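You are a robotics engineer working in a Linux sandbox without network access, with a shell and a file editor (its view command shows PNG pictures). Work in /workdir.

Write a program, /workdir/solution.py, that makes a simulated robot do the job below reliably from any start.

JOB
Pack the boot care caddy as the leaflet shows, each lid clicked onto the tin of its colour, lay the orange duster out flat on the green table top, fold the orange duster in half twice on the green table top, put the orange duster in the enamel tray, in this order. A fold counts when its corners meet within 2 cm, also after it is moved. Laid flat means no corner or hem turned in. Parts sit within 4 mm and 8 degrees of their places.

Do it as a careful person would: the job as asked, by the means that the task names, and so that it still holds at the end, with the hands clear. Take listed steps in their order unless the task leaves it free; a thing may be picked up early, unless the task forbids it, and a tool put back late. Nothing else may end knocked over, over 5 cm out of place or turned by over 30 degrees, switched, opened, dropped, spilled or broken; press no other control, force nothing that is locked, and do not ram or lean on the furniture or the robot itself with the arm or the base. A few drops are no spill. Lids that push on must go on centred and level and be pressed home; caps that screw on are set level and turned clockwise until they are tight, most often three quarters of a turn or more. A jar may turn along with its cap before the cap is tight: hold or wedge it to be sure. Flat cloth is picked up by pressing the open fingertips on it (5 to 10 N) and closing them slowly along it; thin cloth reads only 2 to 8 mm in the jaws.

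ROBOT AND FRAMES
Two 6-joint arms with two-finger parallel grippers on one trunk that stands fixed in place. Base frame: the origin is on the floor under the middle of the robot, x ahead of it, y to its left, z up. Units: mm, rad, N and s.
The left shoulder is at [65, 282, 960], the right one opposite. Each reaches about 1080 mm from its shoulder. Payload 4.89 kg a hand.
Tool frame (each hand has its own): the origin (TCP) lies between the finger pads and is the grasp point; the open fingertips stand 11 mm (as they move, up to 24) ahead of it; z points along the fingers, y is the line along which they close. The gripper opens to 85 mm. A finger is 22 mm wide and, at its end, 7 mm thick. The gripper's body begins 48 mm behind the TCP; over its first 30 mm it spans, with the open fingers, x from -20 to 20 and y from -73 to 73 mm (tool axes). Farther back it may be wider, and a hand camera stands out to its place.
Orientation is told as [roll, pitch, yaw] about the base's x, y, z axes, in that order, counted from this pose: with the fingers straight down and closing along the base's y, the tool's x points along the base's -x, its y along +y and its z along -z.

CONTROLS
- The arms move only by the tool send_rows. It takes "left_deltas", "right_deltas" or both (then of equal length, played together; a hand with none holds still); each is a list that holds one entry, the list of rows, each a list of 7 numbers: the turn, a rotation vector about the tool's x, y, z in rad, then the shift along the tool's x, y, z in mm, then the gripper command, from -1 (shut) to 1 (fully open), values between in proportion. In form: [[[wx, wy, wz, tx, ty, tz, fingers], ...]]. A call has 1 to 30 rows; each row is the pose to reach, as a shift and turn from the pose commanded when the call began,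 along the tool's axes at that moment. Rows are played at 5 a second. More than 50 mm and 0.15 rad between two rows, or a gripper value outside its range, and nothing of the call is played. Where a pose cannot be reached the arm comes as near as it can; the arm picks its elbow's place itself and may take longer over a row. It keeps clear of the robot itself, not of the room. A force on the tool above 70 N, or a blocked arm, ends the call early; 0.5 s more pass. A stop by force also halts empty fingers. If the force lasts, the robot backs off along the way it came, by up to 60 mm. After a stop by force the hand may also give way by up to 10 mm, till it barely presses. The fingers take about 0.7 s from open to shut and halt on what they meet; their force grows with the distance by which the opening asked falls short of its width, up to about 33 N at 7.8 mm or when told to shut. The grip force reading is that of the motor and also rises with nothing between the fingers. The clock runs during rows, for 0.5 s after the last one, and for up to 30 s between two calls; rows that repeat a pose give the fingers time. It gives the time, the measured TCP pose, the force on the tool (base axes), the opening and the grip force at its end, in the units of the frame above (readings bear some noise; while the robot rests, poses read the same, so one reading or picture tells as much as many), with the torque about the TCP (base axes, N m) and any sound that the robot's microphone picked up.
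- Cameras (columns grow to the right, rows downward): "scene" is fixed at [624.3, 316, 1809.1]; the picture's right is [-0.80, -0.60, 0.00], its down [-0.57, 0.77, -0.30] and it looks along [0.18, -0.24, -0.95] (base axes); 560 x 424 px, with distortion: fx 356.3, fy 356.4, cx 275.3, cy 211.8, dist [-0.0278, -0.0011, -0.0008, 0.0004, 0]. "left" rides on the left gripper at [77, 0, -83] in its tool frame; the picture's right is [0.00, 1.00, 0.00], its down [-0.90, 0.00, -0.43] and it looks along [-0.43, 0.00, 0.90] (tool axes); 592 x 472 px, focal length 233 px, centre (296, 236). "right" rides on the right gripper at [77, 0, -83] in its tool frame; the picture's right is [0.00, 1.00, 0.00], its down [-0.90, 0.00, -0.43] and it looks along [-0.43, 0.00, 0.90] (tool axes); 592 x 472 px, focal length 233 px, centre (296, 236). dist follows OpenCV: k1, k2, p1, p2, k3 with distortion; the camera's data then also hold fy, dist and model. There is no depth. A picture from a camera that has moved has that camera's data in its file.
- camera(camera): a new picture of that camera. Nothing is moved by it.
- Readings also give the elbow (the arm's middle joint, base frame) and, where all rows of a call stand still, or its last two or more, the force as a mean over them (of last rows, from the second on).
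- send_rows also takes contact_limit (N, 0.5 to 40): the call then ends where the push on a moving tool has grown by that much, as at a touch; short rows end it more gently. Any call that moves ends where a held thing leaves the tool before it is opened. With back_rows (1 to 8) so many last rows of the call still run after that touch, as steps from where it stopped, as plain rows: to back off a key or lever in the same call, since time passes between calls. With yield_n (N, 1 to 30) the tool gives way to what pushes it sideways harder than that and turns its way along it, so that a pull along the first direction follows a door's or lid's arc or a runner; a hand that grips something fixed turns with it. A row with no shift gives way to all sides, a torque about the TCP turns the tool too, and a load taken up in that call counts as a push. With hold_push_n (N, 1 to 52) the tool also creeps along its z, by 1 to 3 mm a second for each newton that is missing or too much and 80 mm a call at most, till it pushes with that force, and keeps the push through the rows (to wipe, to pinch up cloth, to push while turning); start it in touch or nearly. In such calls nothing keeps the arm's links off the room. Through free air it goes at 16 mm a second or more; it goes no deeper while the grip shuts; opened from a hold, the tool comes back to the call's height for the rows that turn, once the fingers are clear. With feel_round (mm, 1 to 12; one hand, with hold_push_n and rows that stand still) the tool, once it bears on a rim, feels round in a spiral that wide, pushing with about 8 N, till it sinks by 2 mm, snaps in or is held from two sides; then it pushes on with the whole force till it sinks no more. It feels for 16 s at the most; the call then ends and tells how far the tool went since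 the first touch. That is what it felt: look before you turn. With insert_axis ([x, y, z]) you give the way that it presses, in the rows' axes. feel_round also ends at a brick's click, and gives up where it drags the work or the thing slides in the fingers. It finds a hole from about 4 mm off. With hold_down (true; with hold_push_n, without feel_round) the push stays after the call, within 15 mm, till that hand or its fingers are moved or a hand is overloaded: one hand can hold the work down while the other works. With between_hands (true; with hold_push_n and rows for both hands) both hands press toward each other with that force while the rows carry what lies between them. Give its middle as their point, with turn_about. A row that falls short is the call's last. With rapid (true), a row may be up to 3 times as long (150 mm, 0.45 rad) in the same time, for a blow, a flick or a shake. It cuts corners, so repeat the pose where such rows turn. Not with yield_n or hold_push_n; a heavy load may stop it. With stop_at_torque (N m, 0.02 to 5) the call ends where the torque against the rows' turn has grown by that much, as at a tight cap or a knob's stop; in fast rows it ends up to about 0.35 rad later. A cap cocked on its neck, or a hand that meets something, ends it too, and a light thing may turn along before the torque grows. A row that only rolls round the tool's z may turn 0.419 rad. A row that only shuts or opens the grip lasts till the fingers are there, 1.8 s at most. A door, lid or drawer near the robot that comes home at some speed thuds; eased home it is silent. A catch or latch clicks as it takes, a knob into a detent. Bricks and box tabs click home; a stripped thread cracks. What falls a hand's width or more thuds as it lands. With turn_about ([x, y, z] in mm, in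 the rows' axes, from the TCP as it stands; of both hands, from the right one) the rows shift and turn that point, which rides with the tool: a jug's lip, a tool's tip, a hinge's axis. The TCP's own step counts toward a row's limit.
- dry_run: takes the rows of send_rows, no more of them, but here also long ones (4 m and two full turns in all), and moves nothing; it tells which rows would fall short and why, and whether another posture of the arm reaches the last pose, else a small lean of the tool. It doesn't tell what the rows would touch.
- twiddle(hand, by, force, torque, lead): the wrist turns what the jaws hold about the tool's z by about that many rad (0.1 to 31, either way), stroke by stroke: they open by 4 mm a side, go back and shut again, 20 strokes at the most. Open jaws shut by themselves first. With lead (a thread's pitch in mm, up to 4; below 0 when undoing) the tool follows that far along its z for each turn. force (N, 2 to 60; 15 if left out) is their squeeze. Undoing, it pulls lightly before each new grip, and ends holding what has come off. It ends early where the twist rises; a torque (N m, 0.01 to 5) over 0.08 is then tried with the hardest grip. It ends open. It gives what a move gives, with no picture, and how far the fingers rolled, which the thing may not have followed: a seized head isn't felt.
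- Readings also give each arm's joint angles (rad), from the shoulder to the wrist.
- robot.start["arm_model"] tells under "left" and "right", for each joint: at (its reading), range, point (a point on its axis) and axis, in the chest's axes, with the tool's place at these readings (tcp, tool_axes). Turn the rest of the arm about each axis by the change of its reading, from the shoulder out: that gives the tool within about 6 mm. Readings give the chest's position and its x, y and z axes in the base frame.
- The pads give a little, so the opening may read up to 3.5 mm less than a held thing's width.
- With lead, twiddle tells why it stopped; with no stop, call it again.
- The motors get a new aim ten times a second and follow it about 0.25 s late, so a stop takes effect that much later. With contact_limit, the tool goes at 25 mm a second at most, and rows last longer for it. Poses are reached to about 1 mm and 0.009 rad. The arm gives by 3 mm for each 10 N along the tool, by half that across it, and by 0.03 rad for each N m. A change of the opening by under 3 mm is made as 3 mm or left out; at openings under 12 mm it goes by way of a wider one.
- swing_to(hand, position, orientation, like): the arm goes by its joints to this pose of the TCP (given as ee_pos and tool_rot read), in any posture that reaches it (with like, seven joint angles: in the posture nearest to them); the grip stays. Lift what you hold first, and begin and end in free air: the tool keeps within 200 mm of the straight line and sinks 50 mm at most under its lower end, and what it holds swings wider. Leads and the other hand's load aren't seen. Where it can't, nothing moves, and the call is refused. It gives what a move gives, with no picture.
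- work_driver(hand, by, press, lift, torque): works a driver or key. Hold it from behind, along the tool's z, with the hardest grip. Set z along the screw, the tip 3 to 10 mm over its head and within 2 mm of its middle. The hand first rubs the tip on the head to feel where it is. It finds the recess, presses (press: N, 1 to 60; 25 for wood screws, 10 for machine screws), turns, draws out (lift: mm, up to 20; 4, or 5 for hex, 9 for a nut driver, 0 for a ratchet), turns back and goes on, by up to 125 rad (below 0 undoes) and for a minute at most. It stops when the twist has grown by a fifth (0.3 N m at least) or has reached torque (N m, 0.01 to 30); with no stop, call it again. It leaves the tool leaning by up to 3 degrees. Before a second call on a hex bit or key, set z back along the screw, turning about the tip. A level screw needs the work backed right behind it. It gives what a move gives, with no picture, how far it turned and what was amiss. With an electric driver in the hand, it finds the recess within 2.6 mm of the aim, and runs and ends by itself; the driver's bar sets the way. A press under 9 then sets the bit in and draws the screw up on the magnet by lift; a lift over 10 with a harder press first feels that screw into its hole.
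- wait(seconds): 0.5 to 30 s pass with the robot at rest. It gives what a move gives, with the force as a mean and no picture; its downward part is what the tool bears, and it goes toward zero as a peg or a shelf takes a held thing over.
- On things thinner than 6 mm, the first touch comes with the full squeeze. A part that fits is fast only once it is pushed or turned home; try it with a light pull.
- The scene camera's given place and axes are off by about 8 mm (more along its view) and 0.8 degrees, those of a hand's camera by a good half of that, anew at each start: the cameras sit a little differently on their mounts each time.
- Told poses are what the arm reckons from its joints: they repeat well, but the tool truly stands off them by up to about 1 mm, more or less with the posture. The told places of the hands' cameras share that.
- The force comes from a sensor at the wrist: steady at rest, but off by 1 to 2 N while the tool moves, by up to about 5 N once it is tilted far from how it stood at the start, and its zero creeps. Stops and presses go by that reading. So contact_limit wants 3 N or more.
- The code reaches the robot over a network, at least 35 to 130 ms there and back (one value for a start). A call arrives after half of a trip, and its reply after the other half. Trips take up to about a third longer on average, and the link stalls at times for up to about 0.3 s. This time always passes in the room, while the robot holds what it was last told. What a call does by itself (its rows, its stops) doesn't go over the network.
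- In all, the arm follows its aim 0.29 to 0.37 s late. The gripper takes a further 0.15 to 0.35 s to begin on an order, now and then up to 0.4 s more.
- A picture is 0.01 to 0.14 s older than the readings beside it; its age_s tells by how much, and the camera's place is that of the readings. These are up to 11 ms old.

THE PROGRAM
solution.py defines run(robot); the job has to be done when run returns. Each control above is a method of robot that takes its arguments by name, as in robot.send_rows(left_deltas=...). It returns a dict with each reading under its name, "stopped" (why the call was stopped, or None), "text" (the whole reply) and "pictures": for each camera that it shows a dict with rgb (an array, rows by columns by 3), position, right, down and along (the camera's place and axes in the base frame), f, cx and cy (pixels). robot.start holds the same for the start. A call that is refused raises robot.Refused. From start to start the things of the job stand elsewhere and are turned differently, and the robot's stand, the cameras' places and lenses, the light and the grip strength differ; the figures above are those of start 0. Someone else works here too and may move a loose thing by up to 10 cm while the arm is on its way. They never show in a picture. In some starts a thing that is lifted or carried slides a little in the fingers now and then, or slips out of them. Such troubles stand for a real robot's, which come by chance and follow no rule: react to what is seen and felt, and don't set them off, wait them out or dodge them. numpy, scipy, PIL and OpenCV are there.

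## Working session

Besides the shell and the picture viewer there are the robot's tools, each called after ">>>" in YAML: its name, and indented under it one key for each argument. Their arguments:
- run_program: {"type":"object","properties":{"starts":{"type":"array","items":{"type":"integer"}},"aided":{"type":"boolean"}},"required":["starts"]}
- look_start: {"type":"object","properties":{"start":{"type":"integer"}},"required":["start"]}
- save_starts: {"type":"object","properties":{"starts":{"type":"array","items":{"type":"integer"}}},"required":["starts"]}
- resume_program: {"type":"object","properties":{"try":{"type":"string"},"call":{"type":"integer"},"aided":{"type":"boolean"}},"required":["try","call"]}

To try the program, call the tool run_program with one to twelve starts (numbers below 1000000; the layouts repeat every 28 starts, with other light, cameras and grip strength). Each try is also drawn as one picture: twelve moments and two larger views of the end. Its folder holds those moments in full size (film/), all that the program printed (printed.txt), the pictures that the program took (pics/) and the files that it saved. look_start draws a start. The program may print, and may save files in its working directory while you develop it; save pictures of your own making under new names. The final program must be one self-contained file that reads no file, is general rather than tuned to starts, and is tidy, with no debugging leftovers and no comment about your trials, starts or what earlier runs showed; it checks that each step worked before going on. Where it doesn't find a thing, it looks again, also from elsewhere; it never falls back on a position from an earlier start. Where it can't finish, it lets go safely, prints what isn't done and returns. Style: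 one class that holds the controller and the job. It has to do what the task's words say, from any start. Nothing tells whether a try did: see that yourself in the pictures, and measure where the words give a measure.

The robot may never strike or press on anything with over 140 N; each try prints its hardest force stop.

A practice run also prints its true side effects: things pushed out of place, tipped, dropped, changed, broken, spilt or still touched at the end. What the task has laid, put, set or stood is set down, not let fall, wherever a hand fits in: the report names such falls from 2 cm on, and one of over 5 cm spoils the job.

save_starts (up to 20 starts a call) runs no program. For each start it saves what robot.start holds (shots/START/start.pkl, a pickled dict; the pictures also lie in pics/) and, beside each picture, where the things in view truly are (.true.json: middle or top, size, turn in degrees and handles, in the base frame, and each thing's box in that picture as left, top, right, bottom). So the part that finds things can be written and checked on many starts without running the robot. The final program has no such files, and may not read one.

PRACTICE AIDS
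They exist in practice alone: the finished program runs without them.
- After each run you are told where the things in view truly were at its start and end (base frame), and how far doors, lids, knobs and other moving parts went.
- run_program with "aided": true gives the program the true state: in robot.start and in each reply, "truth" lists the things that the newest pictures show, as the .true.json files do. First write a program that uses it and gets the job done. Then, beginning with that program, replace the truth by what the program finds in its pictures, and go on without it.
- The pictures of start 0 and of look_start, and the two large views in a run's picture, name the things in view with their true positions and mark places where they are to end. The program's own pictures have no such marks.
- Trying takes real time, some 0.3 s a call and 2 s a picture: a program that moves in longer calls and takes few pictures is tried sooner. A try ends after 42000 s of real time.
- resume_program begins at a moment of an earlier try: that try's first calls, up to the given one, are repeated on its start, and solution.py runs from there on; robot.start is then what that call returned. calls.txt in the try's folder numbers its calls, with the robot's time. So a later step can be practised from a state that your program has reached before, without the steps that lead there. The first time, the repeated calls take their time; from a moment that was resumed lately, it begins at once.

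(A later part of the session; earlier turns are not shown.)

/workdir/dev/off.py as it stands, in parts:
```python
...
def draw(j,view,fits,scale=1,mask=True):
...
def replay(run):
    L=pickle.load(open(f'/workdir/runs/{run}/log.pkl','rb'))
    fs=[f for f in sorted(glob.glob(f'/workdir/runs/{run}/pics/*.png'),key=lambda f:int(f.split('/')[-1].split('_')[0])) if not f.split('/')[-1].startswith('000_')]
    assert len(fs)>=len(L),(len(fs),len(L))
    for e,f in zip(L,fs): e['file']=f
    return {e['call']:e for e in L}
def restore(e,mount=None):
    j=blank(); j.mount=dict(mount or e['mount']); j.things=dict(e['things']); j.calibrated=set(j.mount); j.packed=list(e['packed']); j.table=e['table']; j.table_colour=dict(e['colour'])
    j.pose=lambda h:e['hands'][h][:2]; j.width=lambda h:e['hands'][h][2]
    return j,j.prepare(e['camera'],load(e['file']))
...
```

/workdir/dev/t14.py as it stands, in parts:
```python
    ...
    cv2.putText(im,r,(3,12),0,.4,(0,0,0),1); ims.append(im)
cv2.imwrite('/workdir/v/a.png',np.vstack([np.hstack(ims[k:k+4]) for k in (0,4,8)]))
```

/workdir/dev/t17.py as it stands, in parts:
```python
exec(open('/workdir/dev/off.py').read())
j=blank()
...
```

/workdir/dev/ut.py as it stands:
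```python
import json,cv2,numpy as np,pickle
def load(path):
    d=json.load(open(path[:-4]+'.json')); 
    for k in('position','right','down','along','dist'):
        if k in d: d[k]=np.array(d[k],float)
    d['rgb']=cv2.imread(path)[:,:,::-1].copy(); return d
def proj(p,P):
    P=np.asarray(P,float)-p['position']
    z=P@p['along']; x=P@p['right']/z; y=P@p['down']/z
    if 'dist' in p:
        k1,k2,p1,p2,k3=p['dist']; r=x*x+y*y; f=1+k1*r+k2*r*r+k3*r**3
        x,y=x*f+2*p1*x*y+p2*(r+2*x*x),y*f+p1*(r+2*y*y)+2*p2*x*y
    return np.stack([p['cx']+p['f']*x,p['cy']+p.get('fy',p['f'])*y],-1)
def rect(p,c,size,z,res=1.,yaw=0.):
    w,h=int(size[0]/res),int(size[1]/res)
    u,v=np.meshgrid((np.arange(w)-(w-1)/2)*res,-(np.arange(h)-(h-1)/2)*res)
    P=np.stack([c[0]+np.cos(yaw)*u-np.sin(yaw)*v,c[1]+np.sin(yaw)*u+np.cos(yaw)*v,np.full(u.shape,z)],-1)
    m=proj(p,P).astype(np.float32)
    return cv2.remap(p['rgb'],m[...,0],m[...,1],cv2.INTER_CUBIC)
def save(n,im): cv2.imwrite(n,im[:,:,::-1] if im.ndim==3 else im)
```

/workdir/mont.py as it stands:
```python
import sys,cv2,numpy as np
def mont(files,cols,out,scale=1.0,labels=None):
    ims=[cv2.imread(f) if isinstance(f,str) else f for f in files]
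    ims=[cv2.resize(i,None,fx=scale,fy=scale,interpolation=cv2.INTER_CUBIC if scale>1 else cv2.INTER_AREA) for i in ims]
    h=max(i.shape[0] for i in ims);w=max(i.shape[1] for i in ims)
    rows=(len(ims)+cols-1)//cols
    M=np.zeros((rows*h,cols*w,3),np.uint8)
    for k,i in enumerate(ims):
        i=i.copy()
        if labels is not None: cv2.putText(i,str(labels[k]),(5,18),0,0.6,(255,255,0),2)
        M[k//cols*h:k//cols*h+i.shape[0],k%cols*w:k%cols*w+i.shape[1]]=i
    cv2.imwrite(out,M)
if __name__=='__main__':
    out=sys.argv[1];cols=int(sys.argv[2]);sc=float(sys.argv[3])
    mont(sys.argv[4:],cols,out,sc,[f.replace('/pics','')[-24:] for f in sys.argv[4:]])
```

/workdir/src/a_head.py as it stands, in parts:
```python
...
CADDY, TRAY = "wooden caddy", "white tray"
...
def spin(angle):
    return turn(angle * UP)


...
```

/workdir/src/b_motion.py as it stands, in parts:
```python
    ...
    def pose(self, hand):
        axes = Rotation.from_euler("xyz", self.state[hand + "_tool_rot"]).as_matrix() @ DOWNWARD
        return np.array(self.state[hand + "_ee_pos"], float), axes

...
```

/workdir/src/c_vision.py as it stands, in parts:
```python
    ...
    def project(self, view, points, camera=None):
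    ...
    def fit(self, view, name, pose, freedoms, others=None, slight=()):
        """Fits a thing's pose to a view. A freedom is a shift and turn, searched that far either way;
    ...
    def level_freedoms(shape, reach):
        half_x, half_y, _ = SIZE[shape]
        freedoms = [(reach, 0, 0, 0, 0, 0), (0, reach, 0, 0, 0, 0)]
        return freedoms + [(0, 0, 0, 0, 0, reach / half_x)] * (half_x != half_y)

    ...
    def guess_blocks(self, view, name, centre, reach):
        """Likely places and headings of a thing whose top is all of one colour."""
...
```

```bash
cd /workdir && cat src/c_vision.py; sed -n 1,80p src/d_survey.py; cat dev/lab2.py dev/res.sh dev/off.py
```

```text
    # ---------------------------------------------------------------- pictures

    def prepare(self, camera, picture):
        """Turns a picture into a view, with its colours measured against the green of the table."""
        rgb = cv2.GaussianBlur(np.asarray(picture["rgb"], np.float32), (0, 0), 0.7) + 8
        sample = rgb[::3, ::3].reshape(-1, 3)
        red, blue = (np.log(sample[:, k] / sample[:, 1]) for k in (0, 2))
        green = (red + blue < -0.2) & (red < -0.06) & (blue < 0.03) & (sample[:, 1] > 50)
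        if green.sum() > 300:
            self.table_colour[camera] = np.median(sample[green], 0)
        image = (rgb / self.table_colour.get(camera, (120, 150, 125))).astype(np.float32)
        log = np.log(image)
        view = SimpleNamespace(
            camera=camera, image=image, lens=picture,
            tone=np.dstack([log[..., 0] - log[..., 1], log[..., 2] - log[..., 1], log[..., 1]]),
            slopes=[cv2.Sobel(image, cv2.CV_32F, 1 - k, k, scale=1 / 8) for k in (0, 1)],
            hands={hand: (*self.pose(hand), self.width(hand)) for hand in SIDE})
        self.aim(view)
        return view

    def camera_pose(self, view, mount):
        axes = np.array([view.lens[key] for key in ("right", "down", "along")], float).T
        return np.array(view.lens["position"], float) + axes @ mount[:3], axes @ turn(mount[3:])

    def aim(self, view):
        """Places a view's camera by what is known of its mount, and masks its own gripper."""
        view.eye, view.axes = self.camera_pose(view, self.mount.get(view.camera, np.zeros(6)))
        hidden = np.zeros(view.image.shape[:2], np.uint8)
        if view.camera in SIDE:
            position, axes, width = view.hands[view.camera]
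            for hull in hand_hulls(width):
                pixels = self.project(view, position + hull @ axes.T)
                cv2.fillConvexPoly(hidden, cv2.convexHull(pixels.round().astype(np.int32)), 1)
            margin = 9 if view.camera in self.calibrated else 25
            hidden = cv2.dilate(hidden, cv2.getStructuringElement(cv2.MORPH_ELLIPSE, (margin, margin)))
        hidden[:2] = hidden[-2:] = hidden[:, :2] = hidden[:, -2:] = 1
        view.free = 1 - hidden.astype(np.float32)

    def project(self, view, points, camera=None):
        eye, axes = camera or (view.eye, view.axes)
        local = (points - eye) @ axes
        depth = np.maximum(local[..., 2], 5)
        x, y = np.clip(local[..., 0] / depth, -9, 9), np.clip(local[..., 1] / depth, -9, 9)
        lens = view.lens
        if "dist" in lens:
            k1, k2, p1, p2, k3 = lens["dist"]
            r = np.minimum(x * x + y * y, 2)
            gain = 1 + r * (k1 + r * (k2 + r * k3))
            x, y = (x * gain + 2 * p1 * x * y + p2 * (r + 2 * x * x),
                    y * gain + 2 * p2 * x * y + p1 * (r + 2 * y * y))
        return np.stack([lens["cx"] + lens["f"] * x, lens["cy"] + lens.get("fy", lens["f"]) * y], -1) - 0.5

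    @staticmethod
    def sample(image, pixels):
        grid = pixels.reshape(-1, pixels.shape[-2], 2).astype(np.float32)
        values = cv2.remap(image, grid, None, cv2.INTER_LINEAR)
        return values.reshape(pixels.shape[:-1] + image.shape[2:])

    @staticmethod
    def grid(centre, reach, step):
        """Level places around a centre, indexed by x and then y."""
        offsets = np.arange(-int(reach / step), int(reach / step) + 1) * step
        return np.stack(np.meshgrid(centre[0] + offsets, centre[1] + offsets, indexing="ij"), -1)

    def plan_view(self, view, places, z, image=None):
        """What a view shows at these places on the level z, and where it shows anything."""
        pixels = self.project(view, np.dstack([places, np.full(places.shape[:2], z)]))
        return self.sample(view.tone if image is None else image, pixels), self.sample(view.free, pixels) > 0.99

    @staticmethod
    def likeness(tone, colour):
        """From 0 to 1, how well tones fit a named colour."""
        red, blue, light = tone[..., 0], tone[..., 1], tone[..., 2]
        tests = {
            "table": lambda: ramp(red, 0.11, 0.05) * ramp(red, -0.25, -0.15) * ramp(abs(blue), 0.16, 0.09),
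            "green": lambda: ramp(red, 0.07, 0.0),
            "red": lambda: ramp(red, 0.22, 0.3) * ramp(blue, -0.06, 0.03),
            "black": lambda: (ramp(red, 0.04, 0.09) * ramp(blue, 0.03, 0.08) * ramp(red - blue, 0.2, 0.1)
                              * ramp(light, 0.15, 0.0)),
            "yellow": lambda: ramp(red, 0.08, 0.14) * ramp(red, 0.5, 0.4) * ramp(light, -0.15, 0.0)
                              * ramp(red - blue + 0.5 * light, 0.2, 0.28) * ramp(red - blue, 0.06, 0.12),
            "pale": lambda: ramp(red, 0.04, 0.09) * ramp(red, 0.42, 0.32) * ramp(light, 0.02, 0.12),
            "orange": lambda: ramp(red, 0.25, 0.38) * ramp(blue, 0.08, -0.02),
            "brown": lambda: ramp(red, 0.3, 0.45) * ramp(light, 0.1, -0.1),
            "white": lambda: ramp(red, 0.05, 0.1) * ramp(blue, -0.02, 0.05) * ramp(light, -0.05, 0.1)}
        return tests[colour]()

    # ---------------------------------------------------------------- fitting shapes to edges

    def in_sight(self, view, points, others):
        """Which points lie in the picture, with neither the gripper nor one of the others before them."""
        shown = self.sample(view.free, self.project(view, points)) > 0.99
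        rays = points + unit(view.eye - points) * np.arange(4, 100, 4)[:, None, None]
        for name, (position, axes) in others.items():
            shown &= distance_to(shape_of(name), (rays - position) @ axes).min(0) > 1.5
        return shown

    def contrast(self, view, pixels, normals, signs):
        """Strength of the picture's edge across the normals."""
        slope = sum(self.sample(view.slopes[k], pixels) * normals[:, k, None] for k in (0, 1))
        return np.where(signs == 0, np.linalg.norm(slope, axis=-1), 1.7 * signs * slope[..., 2])

    def fit(self, view, name, pose, freedoms, others=None, slight=()):
        """Fits a thing's pose to a view. A freedom is a shift and turn, searched that far either way;
        the slight ones are only refined."""
        position, axes = pose
        searched, freedoms = len(freedoms), np.array([*freedoms, *slight], float)
        for reach in (None, None, 3.0, 2.0, 2.0):
            local, tangents, signs = outline(name, (view.eye - position) @ axes)
            shown = self.in_sight(view, position + local @ axes.T, others or {})
            if shown.sum() < (35 if name == CADDY else 14):
                return None
            local, tangents, signs = local[shown], tangents[shown], signs[shown]
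            arms = local @ axes.T
            pixels = self.project(view, position + arms)
            along = unit(self.project(view, position + arms + tangents @ axes.T) - pixels)
            normals = np.stack([-along[:, 1], along[:, 0]], 1)
            motions = np.array([freedom[:3] + np.cross(freedom[3:], arms) for freedom in freedoms])
            if reach is None:
                trials = np.array(list(itertools.product(np.linspace(-1, 1, 9), repeat=searched)))
                moved = self.project(view, position + arms + np.tensordot(trials, motions[:searched], 1))
                merit = np.sqrt(ramp(self.contrast(view, moved, normals, signs), 0.02, 0.3)).mean(1)
                change = trials[np.argmax(merit - 0.004 * (trials ** 2).sum(1))] @ freedoms[:searched]
                freedoms = freedoms / 2.5
            else:
                steps = np.arange(-reach - 0.5, reach + 0.75, 0.5)
                profile = self.contrast(view, pixels + steps[:, None, None] * normals, normals, signs)
                peak = (profile[1:-1] >= profile[:-2]) & (profile[1:-1] > profile[2:])
                best = 1 + np.argmax(peak * profile[1:-1] * np.exp(-(steps[1:-1, None] / reach) ** 2), 0)
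                before, top, after = (profile[best + k, np.arange(len(best))] for k in (-1, 0, 1))
                offsets = steps[best] + np.clip(0.25 * (after - before) / (2 * top - before - after + 1e-9), -1, 1)
                trust = ramp(top, 0.025, 0.12) * peak.any(0)
                rates = np.sum((self.project(view, position + arms + motions) - pixels) * normals, -1).T
                amounts = np.zeros(len(freedoms))
                for _ in range(6):
                    weights = trust / (1 + ((offsets - rates @ amounts) / 0.6) ** 2)
                    amounts = np.linalg.solve(rates.T * weights @ rates + 0.02 * np.eye(len(amounts)),
                                              rates.T * weights @ offsets)
                change = amounts @ freedoms
            position, axes = position + change[:3], turn(change[3:]) @ axes
        errors = abs(offsets - rates @ amounts)
        agree = ramp(top, 0.025, 0.06) * peak.any(0) * ramp(errors, 1.6, 0.8)
        return SimpleNamespace(pose=(position, axes), support=agree.mean(), shown=shown.mean(), view=view,
                               local=local, normals=normals, pixels=pixels + offsets[:, None] * normals,
                               trust=trust, error=np.mean(np.minimum(errors, 2) * trust + 1 - trust))

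    @staticmethod
    def level_freedoms(shape, reach):
        half_x, half_y, _ = SIZE[shape]
        freedoms = [(reach, 0, 0, 0, 0, 0), (0, reach, 0, 0, 0, 0)]
        return freedoms + [(0, 0, 0, 0, 0, reach / half_x)] * (half_x != half_y)

    def colour_match(self, view, name, pose, others):
        """How well the colours where a thing is thought to be are its own."""
        colour, shape = name.split()
        eye = (view.eye - pose[0]) @ pose[1]
        if shape == "caddy":
            patches = [("orange", stretch((-120, -12, 26), (120, -12, 26), 20)[0])]
        elif shape == "lid":
            patches = [(colour, np.concatenate([circle(radius, 12, 12)[0] for radius in (6, 12, 25)]))]
        elif shape == "tin":
            patches = [(colour.replace("green", "pale"), np.concatenate([circle(r, 34, 12)[0] for r in (7, 16)]))]
        elif shape == "brush":
            patches = [(colour, np.concatenate([side[0] for side in rectangle(42, 7, 34, 7)]))]
        else:
            near = [spin(heading(eye) + angle)[:, 0] for angle in np.linspace(-0.8, 0.8, 7)]
            patches = [("black", circle(5, 75, 8)[0]), ("brown", 12.5 * np.array(near) + 54 * UP)]
        matches = []
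        for colour, local in patches:
            points = pose[0] + local @ pose[1].T
            shown = self.in_sight(view, points, others)
            tones = self.sample(view.tone, self.project(view, points))
            matches.append(self.likeness(tones, colour)[shown].mean() if shown.any() else 0)
        return min(matches)

    # ---------------------------------------------------------------- finding things

    @staticmethod
    def peaks(score, floor, count, spacing):
        spots = np.argwhere((score == ndimage.maximum_filter(score, spacing)) & (score > floor))
        return sorted(map(tuple, spots), key=lambda spot: -score[spot])[:count]

    def guess_rings(self, view, shape, centre, reach):
        """Likely places of the white ring of a lid or the bright rim of a tin."""
        radius, step = {"lid": 19.0, "tin": 23.7}[shape], 1.5
        places = self.grid(centre, reach, step)
        blue, shown = self.plan_view(view, places, TABLE + SIZE[shape][2], np.ascontiguousarray(view.image[..., 2]))
        blue[~shown] = np.nan
        ridges = []
        for out in circle(1, 0, 20)[0]:
            inner, ring, outer = (np.roll(blue, tuple(np.round(-out[:2] * (radius + k) / step).astype(int)), (0, 1))
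                                  for k in (-4.5, 0, 4.5))
            ridges.append(np.nan_to_num(ramp(ring - np.maximum(inner, outer), 0, 0.15), nan=0.25))
        score = cv2.GaussianBlur(np.mean(ridges, 0), (0, 0), 0.6)
        return [(score[spot], at(places[spot], TABLE), 0.0) for spot in self.peaks(score, 0.4, 8, 21)]

    def guess_blocks(self, view, name, centre, reach):
        """Likely places and headings of a thing whose top is all of one colour."""
        colour, shape = name.split()
        half_x, half_y, height = SIZE[shape]
        step, border = (5, 25) if half_x > 50 else (3, 12)
        places = self.grid(centre, reach, step)
        tone, shown = self.plan_view(view, places, TABLE + height)
        inside = self.likeness(tone, {"wooden": "orange", "green": "pale"}.get(colour, colour))
        around = self.likeness(tone, "table") / 2 + (1 - inside) / 2
        inside, around = (np.where(shown, layer, 0.35).astype(np.float32) for layer in (inside, around))
        offsets = self.grid((0, 0), np.hypot(half_x, half_y) + border, step)
        offsets = np.dstack([offsets, np.full(offsets.shape[:2], height / 2)])
        yaws, scores = np.arange(0, np.pi, np.pi / (1 if half_x == half_y else 24)), []
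        for yaw in yaws:
            beyond = distance_to(shape, offsets @ spin(yaw))
            core, rim = beyond < 0, (beyond > 2) & (beyond < border)
            scores.append(cv2.filter2D(inside, -1, core / core.sum()) * cv2.filter2D(around, -1, rim / rim.sum()))
        score, best = np.max(scores, 0), np.argmax(scores, 0)
        return [(score[spot], at(places[spot], TABLE), yaws[best[spot]]) for spot in self.peaks(score, 0.28, 4, 11)]

    def guess_bottles(self, view, centre, reach):
        """Likely places of the bottle: a small black cap over a brown shoulder."""
        places = self.grid(centre, reach, 2)
        cap, shoulder, body = (self.plan_view(view, places, TABLE + z)[0] for z in (70, 52, 25))
        black, brown = self.likeness(cap, "black"), self.likeness(shoulder, "brown")
        score = ((cv2.blur(black, (7, 7)) - 0.7 * cv2.blur(black, (19, 19))) * np.sqrt(abs(cv2.blur(brown, (13, 13))))
                 * (1 - cv2.blur(self.likeness(body, "table"), (9, 9))))
        return [(score[spot], at(places[spot], TABLE), 0.0) for spot in self.peaks(score, 0.04, 5, 11)]

    def detect(self, view, names, centre, reach):
        """Looks in a view for these things standing on the table; gives the fit of each one found."""
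        found, rings = {}, {}
        for name in sorted(names, key=lambda name: ("caddy", "lid", "tin", "brush", "bottle").index(shape_of(name))):
            shape = shape_of(name)
            others = {other: pose for other, pose in self.things.items() if other not in names}
            others.update({other: fit.pose for other, fit in found.items()})
            if shape == "bottle":
                guesses = self.guess_bottles(view, centre, reach)
            elif shape in ("caddy", "brush") or name == "green tin":
                guesses = self.guess_blocks(view, name, centre, reach)
            else:
                guesses = rings[shape] = rings.get(shape) or self.guess_rings(view, shape, centre, reach)
            best = 0.55
            for (_, place, yaw), flip in itertools.product(guesses, (0, np.pi) if shape == "caddy" else (0,)):
                pose = (place, spin(yaw + flip))
                if not self.on_table(place, -10):
                    continue
                if shape != "caddy" and (self.colour_match(view, name, pose, others) < 0.1 * (shape != "bottle") or any(
                        distance_to(shape_of(other), (place + 6 * UP - position) @ axes) < 5
                        for other, (position, axes) in others.items())):
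                    continue
                freedoms = self.level_freedoms(shape, {"caddy": 16, "brush": 10, "bottle": 8}.get(shape, 4))
                fit = self.fit(view, name, pose, freedoms, others)
                if fit:
                    match = self.colour_match(view, name, fit.pose, others)
                    fit.merit = fit.support * min(1, match + 0.3) * min(1, fit.shown + 0.5)
                    if match > 0.35 and fit.merit > best:
                        best, found[name] = fit.merit, fit
        return found

    # ---------------------------------------------------------------- looking round

    def look(self, camera):
        return self.prepare(camera, self.robot.camera(camera=camera)["pictures"][camera])

    def look_at(self, hand, target, distance, twist=0.0, opening=None):
        """Takes a picture of a place from above, with the hand twisted so far from the arm's heading."""
        bearing = self.posture(hand, (target, tool_axes(0)))[1]
        outward = spin(bearing)[:, 1]
        for lean in np.radians(np.arange(0, 60, 4)):
            axes = turn(-lean * outward) @ tool_axes(bearing + twist)
            pose = target - axes @ (distance * np.array([-0.17, 0, 0.985]) + LENS), axes
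            pose = raised(pose, max(TABLE + 135 - pose[0][2], 0))
            if self.reaches(hand, pose, 5):
                break
        while self.table and self.room(pose, 85, {}) < 25:
            pose = pose[0] - 10 * self.table.axes[:, 1], pose[1]
        self.travel(hand, pose, TABLE + 135, opening=opening, settle=2)
        return self.look(hand)

    def bare_table(self, views, places):
        """Where any of the views shows the green of the table."""
        bare = np.zeros(places.shape[:2], bool)
        for view in views:
            tone, shown = self.plan_view(view, places, TABLE)
            green = shown & (self.likeness(tone, "table") > 0.8)
            bare |= ndimage.binary_opening(green, iterations=2)
        return bare

    def map_table(self, views):
        """Finds the table top as a rectangle, its second axis pointing to the back, where the caddy stands."""
        places = self.grid((700, 0), 900, 5)
        labels, count = ndimage.label(ndimage.binary_closing(self.bare_table(views, places), iterations=2))
        if not count:
            return
        spots = places[labels == 1 + np.argmax(np.bincount(labels.ravel())[1:])]
        _, (first, second), degrees = cv2.minAreaRect(spots.astype(np.float32))
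        axes = spin(np.radians(degrees + 90 * (second > first)))
        middle = np.median(spots, 0)
        behind = self.things[CADDY][0][:2] - middle if CADDY in self.things else middle
        axes = axes @ spin(np.pi * (behind @ axes[:2, 1] < 0))
        low, high = np.percentile(spots @ axes[:2, :2], (0.05, 99.95), axis=0)
        if CADDY in self.things:
            low[1] = np.percentile(spots @ axes[:2, 1], 0.7)
            high[1] = low[1] + TABLE_DEPTH
        self.table = SimpleNamespace(axes=axes, low=low, high=high, back=high[1])

    def on_table(self, place, margin=0):
        if self.table is None:
            return True
        local = (place @ self.table.axes)[:2]
        return bool(np.all(local > self.table.low - margin) and np.all(local < self.table.high + margin))

    def calibrate(self, hand, sightings):
        """Finds how a hand's camera sits on its mount from things that it saw from several sides."""
        groups = []
        for name, fit in sightings:
            group = next((g for g in groups if g[0] == name and np.linalg.norm(g[1][0].pose[0] - fit.pose[0]) < 22
                          and (name != CADDY or g[1][0].pose[1][:, 0] @ fit.pose[1][:, 0] > 0.99)), None)
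            if group:
                group[1].append(fit)
            else:
                groups.append((name, [fit]))

        def misfit(values):
            errors = [values[:3] / 20, values[3:6] / 0.04]
            for (name, fits), (dx, dy, yaw) in zip(groups, values[6:].reshape(-1, 3)):
                errors.append([0.01 * yaw])
                for fit in fits:
                    axes = spin(yaw) @ fits[0].pose[1] if name == CADDY else fit.pose[1]
                    points = fits[0].pose[0] + (dx, dy, 0) + fit.local @ axes.T
                    pixels = self.project(fit.view, points, self.camera_pose(fit.view, values[:6]))
                    errors.append(fit.trust * np.sum((pixels - fit.pixels) * fit.normals, 1))
            return np.concatenate(errors)

        start = np.concatenate([self.mount.get(hand, np.zeros(6)), np.zeros(3 * len(groups))])
        for scale in (2.0, 0.4):
            start = least_squares(misfit, start, loss="cauchy", f_scale=scale, x_scale="jac", max_nfev=15).x
        self.mount[hand] = start[:6]

def snap(j,tag,hands=('right',),box=(200,380,206,386)):
    for h in hands:
        v=j.look(h); a,b,c,d=box
        im=cv2.resize(np.ascontiguousarray(np.asarray(v.lens['rgb'])[a:b,c:d,::-1]),(440,440),interpolation=cv2.INTER_CUBIC)
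        cv2.imwrite(f'near_{j.robot.n:03}.png',cv2.putText(im,h+' '+tag,(3,432),0,.6,(0,255,255),1))
    d=TRUTH['orange duster']; j.P('SNAP',tag,'open',d['lies_open'],'top',d['top_z']-740,(DT()-(0,0,740)).astype(int).tolist(),'@',d['call'])
def wrapsnap(name,after=True,hands=('right',),box=(170,350,206,386)):
    f=getattr(Job,name)
    def g(s,*a,**k):
        r=f(s,*a,**k); snap(s,name,hands,box); return r
    setattr(Job,name,g)
HANG=False
#!/bin/bash
# res.sh EXPFILE RUN... : solution for resumed tries (state of the last look of each run)
cd /workdir; ./build.sh >/dev/null
X=$1; shift
python3 - "$@" >> solution.py <<'P'
import sys,pickle,base64
S={}
for r in sys.argv[1:]:
    r,_,c=r.partition(':')
    L=pickle.load(open(f'/workdir/runs/{r}/log.pkl','rb')); e=L[-1]
    lines=[l.split() for l in open(f'/workdir/runs/{r}/calls.txt') if l.split() and l.split()[0].isdigit()]
    t=float([l for l in lines if not c or l[0]==c][-1][1])
    S[t]=dict(mount=e['mount'],things=e['things'],packed=e['packed'],table=e['table'],table_colour=e['colour'],calibrated=set(e['mount']),**e.get('extra',{}))
print('STATE=',repr(base64.b64encode(pickle.dumps(S)).decode()))
P
cat $X >> solution.py; python3 -m py_compile solution.py
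import sys,json,pickle,glob,time,numpy as np,cv2
sys.path.insert(0,'/workdir/dev'); sys.path.insert(0,'/workdir')
from ut import load
from mont import mont
np.set_printoptions(precision=2,suppress=True,linewidth=200)
src=''.join(open(f).read() for f in sorted(glob.glob('/workdir/src/[a-y]_*.py')))
exec(compile(src,'sol','exec'),globals())
NAMES={'boot care caddy':'wooden caddy','black polish tin':'black tin','red polish tin':'red tin','green polish tin':'green tin','black tin lid':'black lid','red tin lid':'red lid','green tin lid':'green lid','black shoe brush':'black brush','yellow shoe brush':'yellow brush','leather oil bottle':'oil bottle'}
def truth(s):
    T={}
    for c in ['scene','left','right']:
        for t in json.load(open(f'/workdir/shots/{s}/pics/000_{c}.true.json'))['things']: T[NAMES.get(t['name'],t['name'])]=t
    return T
CAM=np.array([[0,1,0],[-0.9024,0,-0.4309],[-0.4309,0,0.9024]]).T
def blank():
    j=Job.__new__(Job); j.table_colour={}; j.mount={}; j.things={}; j.table=None; j.calibrated=set(); j.dbg_hand=lambda *a:None; j.dbg_caddy=lambda *a:None; j.packed=[]; j.packer='left'; j.state={'chest position':[0,0,960.]}; return j
def getview(j,path,width=85):
    p=load(path); cam=path[:-4].split('_')[-1]
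    A=np.array([p['right'],p['down'],p['along']]).T; R=A@CAM.T; pos=p['position']-R@LENS
    j.pose=lambda h:(pos,R); j.width=lambda h:width
    return j.prepare(cam,p)
def draw(j,view,fits,scale=1,mask=True):
    im=np.ascontiguousarray(np.asarray(view.lens['rgb'])[:,:,::-1]); im=cv2.resize(im,None,fx=scale,fy=scale,interpolation=cv2.INTER_CUBIC)
    if mask:
        cs,_=cv2.findContours(cv2.resize((view.free<.5).astype(np.uint8),None,fx=scale,fy=scale),cv2.RETR_LIST,cv2.CHAIN_APPROX_SIMPLE); cv2.drawContours(im,cs,-1,(255,0,255),1)
    for n,f in fits.items():
        if f is None: continue
        px=(j.project(view,f.pose[0]+f.local@f.pose[1].T)+.5)*scale-.5
        for q in px: cv2.circle(im,tuple(np.round(q*16).astype(int)),8,(255,255,0),-1,cv2.LINE_AA,4)
        cv2.putText(im,f'{n} {f.support:.2f}',tuple((px.mean(0)+[-30,-15*scale]).astype(int)),0,.4,(0,0,255),1)
    return im
def replay(run):
    L=pickle.load(open(f'/workdir/runs/{run}/log.pkl','rb'))
    fs=[f for f in sorted(glob.glob(f'/workdir/runs/{run}/pics/*.png'),key=lambda f:int(f.split('/')[-1].split('_')[0])) if not f.split('/')[-1].startswith('000_')]
    assert len(fs)>=len(L),(len(fs),len(L))
    for e,f in zip(L,fs): e['file']=f
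    return {e['call']:e for e in L}
def restore(e,mount=None):
    j=blank(); j.mount=dict(mount or e['mount']); j.things=dict(e['things']); j.calibrated=set(j.mount); j.packed=list(e['packed']); j.table=e['table']; j.table_colour=dict(e['colour'])
    j.pose=lambda h:e['hands'][h][:2]; j.width=lambda h:e['hands'][h][2]
    return j,j.prepare(e['camera'],load(e['file']))
def tpose(t,n):
    return np.array(t['centre'])-UP*SIZE[shape_of(n)][2]/2,spin(np.radians(t['yaw']))
```

```bash
cd /workdir && ls runs | tr '\n' ' '; echo; for s in 207 213 223 215; do echo == $s; grep TRAY runs/044_start$s/dbg.txt | head -8 | cut -c1-150; done; cat shots/0/pics/*scene*.true.json 2>/dev/null | python3 -c "
import json,sys
d=json.load(sys.stdin)
for t in (d if isinstance(d,list) else d['things']):
    if 'duster' in t['name'] or 'tray' in t['name']: print(t)
"
```

```text
003_start0 004_start8 006_start15 006_start43 007_start0 007_start16 007_start26 007_start27 007_start5 007_start6 008_start113 008_start114 008_start115 008_start116 008_start119 008_start121 008_start122 008_start123 008_start124 008_start125 008_start126 008_start133 009_start113 010_start113 011_start113 012_start10 012_start11 012_start15 012_start16 012_start2 012_start21 012_start23 012_start25 012_start26 012_start4 012_start6 012_start7 013_start1 013_start11 013_start23 013_start25 014_start115 015_start126 016_start126 017_start126 018_start126 019_start126 020_start126 021_start126 022_start126 023_start126 024_start126 025_start126 026_start126 027_start126 028_start126 029_start126 030_start126 031_start126 032_start126 033_start126 034_start126 035_start126 036_start126 037_start126 038_start115 039_start115 040_start115 041_start115 042_start115 043_start115 044_start196 044_start197 044_start198 044_start200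 044_start201 044_start203 044_start205 044_start207 044_start213 044_start215 044_start219 044_start223 045_start115 046_start196 047_start196 048_start196 049_start196 
== 207
158 t=267 r=527 TRAY 0.77 0.52 1.00 [ 739.8 -308.   740. ] 81 [739.0, -307.0, 752.0] -99.0
160 t=269 r=530 TRAY 0.77 0.52 1.00 [ 739.1 -311.5  740. ] 81 [739.0, -307.0, 752.0] -99.0
162 t=272 r=534 TRAY 0.41 0.29 0.46 [ 725.1 -313.9  740. ] 89 [739.0, -307.0, 752.0] -99.0
164 t=275 r=538 TRAY 0.77 0.52 1.00 [ 739.5 -308.3  740. ] 81 [739.0, -307.0, 752.0] -99.0
166 t=276 r=541 TRAY 0.79 0.57 1.00 [ 739.5 -310.   740. ] 81 [739.0, -307.0, 752.0] -99.0
168 t=279 r=546 TRAY 0.77 0.52 1.00 [ 739.7 -307.9  740. ] 81 [739.0, -307.0, 752.0] -99.0
170 t=281 r=549 TRAY 0.75 0.51 1.00 [ 740.8 -305.6  740. ] 81 [739.0, -307.0, 752.0] -99.0
172 t=283 r=553 TRAY 0.76 0.51 1.00 [ 739.  -311.3  740. ] 81 [739.0, -307.0, 752.0] -99.0
== 213
151 t=258 r=485 TRAY 0.83 0.50 1.00 [ 749.2 -305.7  740. ] 87 [754.0, -312.0, 752.0] -93.0
153 t=260 r=488 TRAY 0.81 0.50 1.00 [ 753.7 -306.4  740. ] 87 [754.0, -312.0, 752.0] -93.0
155 t=263 r=492 TRAY 0.50 0.78 0.60 [ 764.5 -307.6  740. ] -3 [754.0, -312.0, 752.0] -93.0
157 t=266 r=497 TRAY 0.82 0.50 1.00 [ 749.2 -305.8  740. ] 87 [754.0, -312.0, 752.0] -93.0
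163 t=274 r=511 TRAY 0.29 0.93 0.36 [ 748.6 -308.3  740. ] 87 [754.0, -312.0, 752.0] -93.0
165 t=277 r=515 TRAY 0.81 0.50 1.00 [ 753.2 -306.2  740. ] 87 [754.0, -312.0, 752.0] -93.0
174 t=294 r=543 TRAY 0.81 0.50 1.00 [ 749.3 -305.7  740. ] 87 [754.0, -312.0, 752.0] -93.0
176 t=296 r=545 TRAY 0.81 0.50 1.00 [ 749.5 -306.   740. ] 87 [754.0, -312.0, 752.0] -93.0
== 223
160 t=282 r=556 TRAY 0.81 0.54 1.00 [ 731.1 -400.5  740. ] 89 [725.0, -390.0, 752.0] -91.0
162 t=284 r=559 TRAY 0.81 0.57 1.00 [ 730.5 -401.1  740. ] 89 [725.0, -390.0, 752.0] -91.0
164 t=287 r=564 TRAY 0.60 0.74 0.68 [ 723.2 -404.1  740. ] 89 [725.0, -390.0, 752.0] -91.0
166 t=289 r=568 TRAY 0.80 0.55 1.00 [ 730.1 -405.2  740. ] 89 [725.0, -390.0, 752.0] -91.0
168 t=291 r=571 TRAY 0.81 0.58 1.00 [ 731.1 -404.8  740. ] 89 [725.0, -390.0, 752.0] -91.0
170 t=293 r=575 TRAY 0.81 0.56 1.00 [ 730.6 -401.2  740. ] 89 [725.0, -390.0, 752.0] -91.0
172 t=295 r=578 TRAY 0.80 0.54 1.00 [ 733.5 -400.5  740. ] 89 [725.0, -390.0, 752.0] -91.0
174 t=298 r=582 TRAY 0.81 0.57 1.00 [ 730.8 -401.   740. ] 89 [725.0, -390.0, 752.0] -91.0
== 215
151 t=254 r=514 TRAY 0.76 0.55 1.00 [ 723.2 -185.5  740. ] 84 [715.0, -183.0, 752.0] -97.0
153 t=256 r=516 TRAY 0.85 0.54 1.00 [ 723.7 -185.2  740. ] 84 [715.0, -183.0, 752.0] -97.0
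157 t=261 r=525 TRAY 0.81 0.50 1.00 [ 720.7 -193.9  740. ] 84 [715.0, -183.0, 752.0] -97.0
159 t=264 r=529 TRAY 0.85 0.53 1.00 [ 723.3 -185.4  740. ] 84 [715.0, -183.0, 752.0] -97.0
161 t=265 r=532 TRAY 0.74 0.51 1.00 [ 723.9 -185.7  740. ] 84 [715.0, -183.0, 752.0] -97.0
163 t=267 r=535 TRAY 0.85 0.54 1.00 [ 723.6 -187.4  740. ] 84 [715.0, -183.0, 752.0] -97.0
165 t=269 r=540 TRAY 0.70 0.56 0.76 [ 724.1 -181.4  740. ] 84 [715.0, -183.0, 752.0] -97.0
167 t=271 r=544 TRAY 0.80 0.53 1.00 [ 723.7 -185.1  740. ] 84 [715.0, -183.0, 752.0] -97.0
{'name': 'orange duster', 'centre': [941.0, -319.0, 763.0], 'corners': [[1020.0, -264.0, 745.0], [893.0, -220.0, 747.0], [813.0, -361.0, 753.0], [953.0, -403.0, 749.0]], 'top_z': 822.0, 'own_corners': [[997.0, -248.0, 744.0], [1008.0, -305.0, 750.0], [828.0, -340.0, 741.0], [893.0, -220.0, 747.0]], 'lies_open': 0.28, 'box': [285, 89, 353, 139]}
{'name': 'tray', 'top': [726.0, -229.0, 744.0], 'size': [194.0, 184.0], 'yaw': -95.0}
{'name': 'enamel tray', 'centre': [726.0, -229.0, 752.0], 'size': [200.0, 190.0, 25.0], 'yaw': -95.0, 'tilt': 0, 'foot_top_z': [740.0, 765.0], 'box': [312, 126, 394, 203]}
```

```bash
cd /workdir && cat > dev/t18.py <<'E'
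exec(open('/workdir/dev/off.py').read())
ims=[]
for run,call in (('044_start207',158),('044_start213',151),('044_start223',160),('044_start215',151)):
    L=replay(run); e=L[call]; j,v=restore(e)
    t=e['truth']['enamel tray']; 
    g=j.guess_blocks(v,TRAY,t['centre'],330)[0]
    f=j.fit(v,TRAY,(g[1],spin(g[2])),j.level_freedoms('tray',10))
    print(run,v.camera,f.support,f.pose[0],t['centre'],t['yaw'])
    im=draw(j,v,{TRAY:f},3,False)
    c=((j.project(v,f.pose[0])+.5)*3).astype(int)
    im=cv2.copyMakeBorder(im,330,330,330,330,0)[c[1]:c[1]+660,c[0]:c[0]+660]
    ims.append(im)
cv2.imwrite('/workdir/v/a.png',np.vstack([np.hstack(ims[:2]),np.hstack(ims[2:])]))
E
python3 dev/t18.py
```

```text
044_start207 right 0.5286534175183915 [ 739.77 -307.99  740.  ] [739.0, -307.0, 752.0] -99.0
044_start213 right 0.5 [ 749.25 -305.72  740.  ] [754.0, -312.0, 752.0] -93.0
044_start223 right 0.5423108320017287 [ 731.13 -400.52  740.  ] [725.0, -390.0, 752.0] -91.0
044_start215 right 0.5484240538920252 [ 723.19 -185.49  740.  ] [715.0, -183.0, 752.0] -97.0
```

View /workdir/v/a.png

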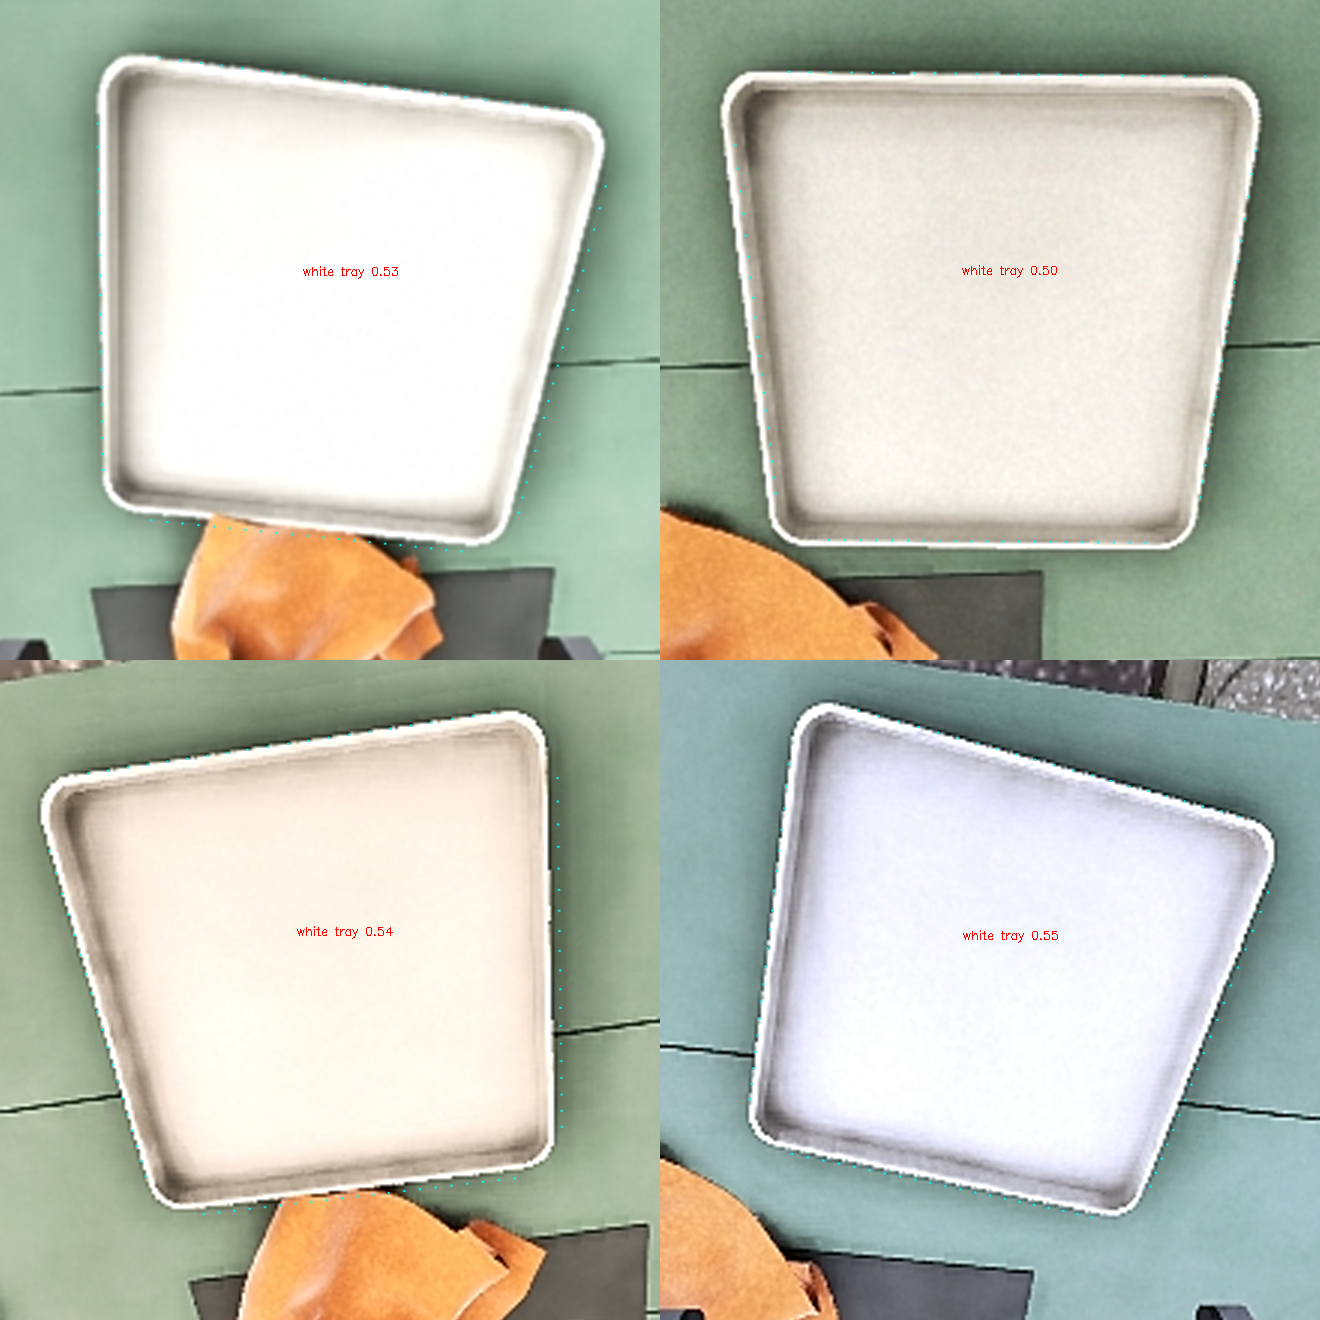

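```bash
cd /workdir && python3 mont.py v/a.png 4 0.8 $(for s in 196 197 198 200 201 203 205 219; do ls runs/044_start$s/cloth_*.png | head -1; done); grep -h -E "tail|nip" runs/047*/dbg.txt | head; sed -n 80,162p src/d_survey.py | grep -n -A32 "def survey"
```

```text
 12 t=406 r=152 tail 0 141.89080308462562 [559. 127. 602.]
 15 t=410 r=183 tail 0 38.078865529319565 [555. 109. 731.]
 15 t=410 r=183 nip left [555. 109. 731.] over 37.00000000000002 depth 30 a -20.720171313054234
 20 t=418 r=225 nipped left tip [528.5 123.3 756.6] F [-2.9  3.8  4.7] w 0.0 | right tip [857.7   8.5 764.2] F [0.6 0.4 0.2] w 2.4 |
33:    def survey(self):
34-        """Finds the table, the caddy and its parts, and calibrates the camera of the hand that packs."""
35-        views = [self.prepare(camera, picture) for camera, picture in self.state["pictures"].items()]
36-        self.map_table(views)
37-        first = self.find_caddy(views)
38-        if first is None:
39-            return False
40-        hand = self.packer = "left" if self.things[CADDY][0][1] > 0 else "right"
41-        self.park(OTHER[hand])
42-        views.append(first)
43-        self.map_table(views)
44-        along, backward = self.table.axes[:, 0], self.table.axes[:, 1]
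45-        caddy = self.things[CADDY][0]
46-        front = caddy + backward * (self.table.low[1] + 150 - caddy @ backward)
47-        inward = along * np.sign((self.table.low[0] + self.table.high[0]) / 2 - caddy @ along)
48-        for shift, twist in ((0, 1.4), (230, 0.0), (100, -1.4)):
49-            views.append(self.look_at(hand, front + shift * inward, 270, twist))
50-        self.map_table(views)
51-        own = [view for view in views if view.camera == hand]
52-        for _ in range(2):
53-            sightings = []
54-            for view in own:
55-                self.aim(view)
56-                sightings += self.detect(view, [CADDY, *SEATS], front + 100 * inward + 80 * backward, 400).items()
57-            self.calibrate(hand, [(name, fit) for name, fit in sightings
58-                                  if shape_of(name) in ("caddy", "lid", "tin") and fit.merit > 0.65])
59-            self.calibrated.add(hand)
60-        for name, fit in sorted(sightings, key=lambda sighting: sighting[1].merit * sighting[1].shown):
61-            self.things[name] = fit.pose
62-        for name in SEATS:
63-            if name not in self.things:
64-                self.search(name)
65-        return True
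```

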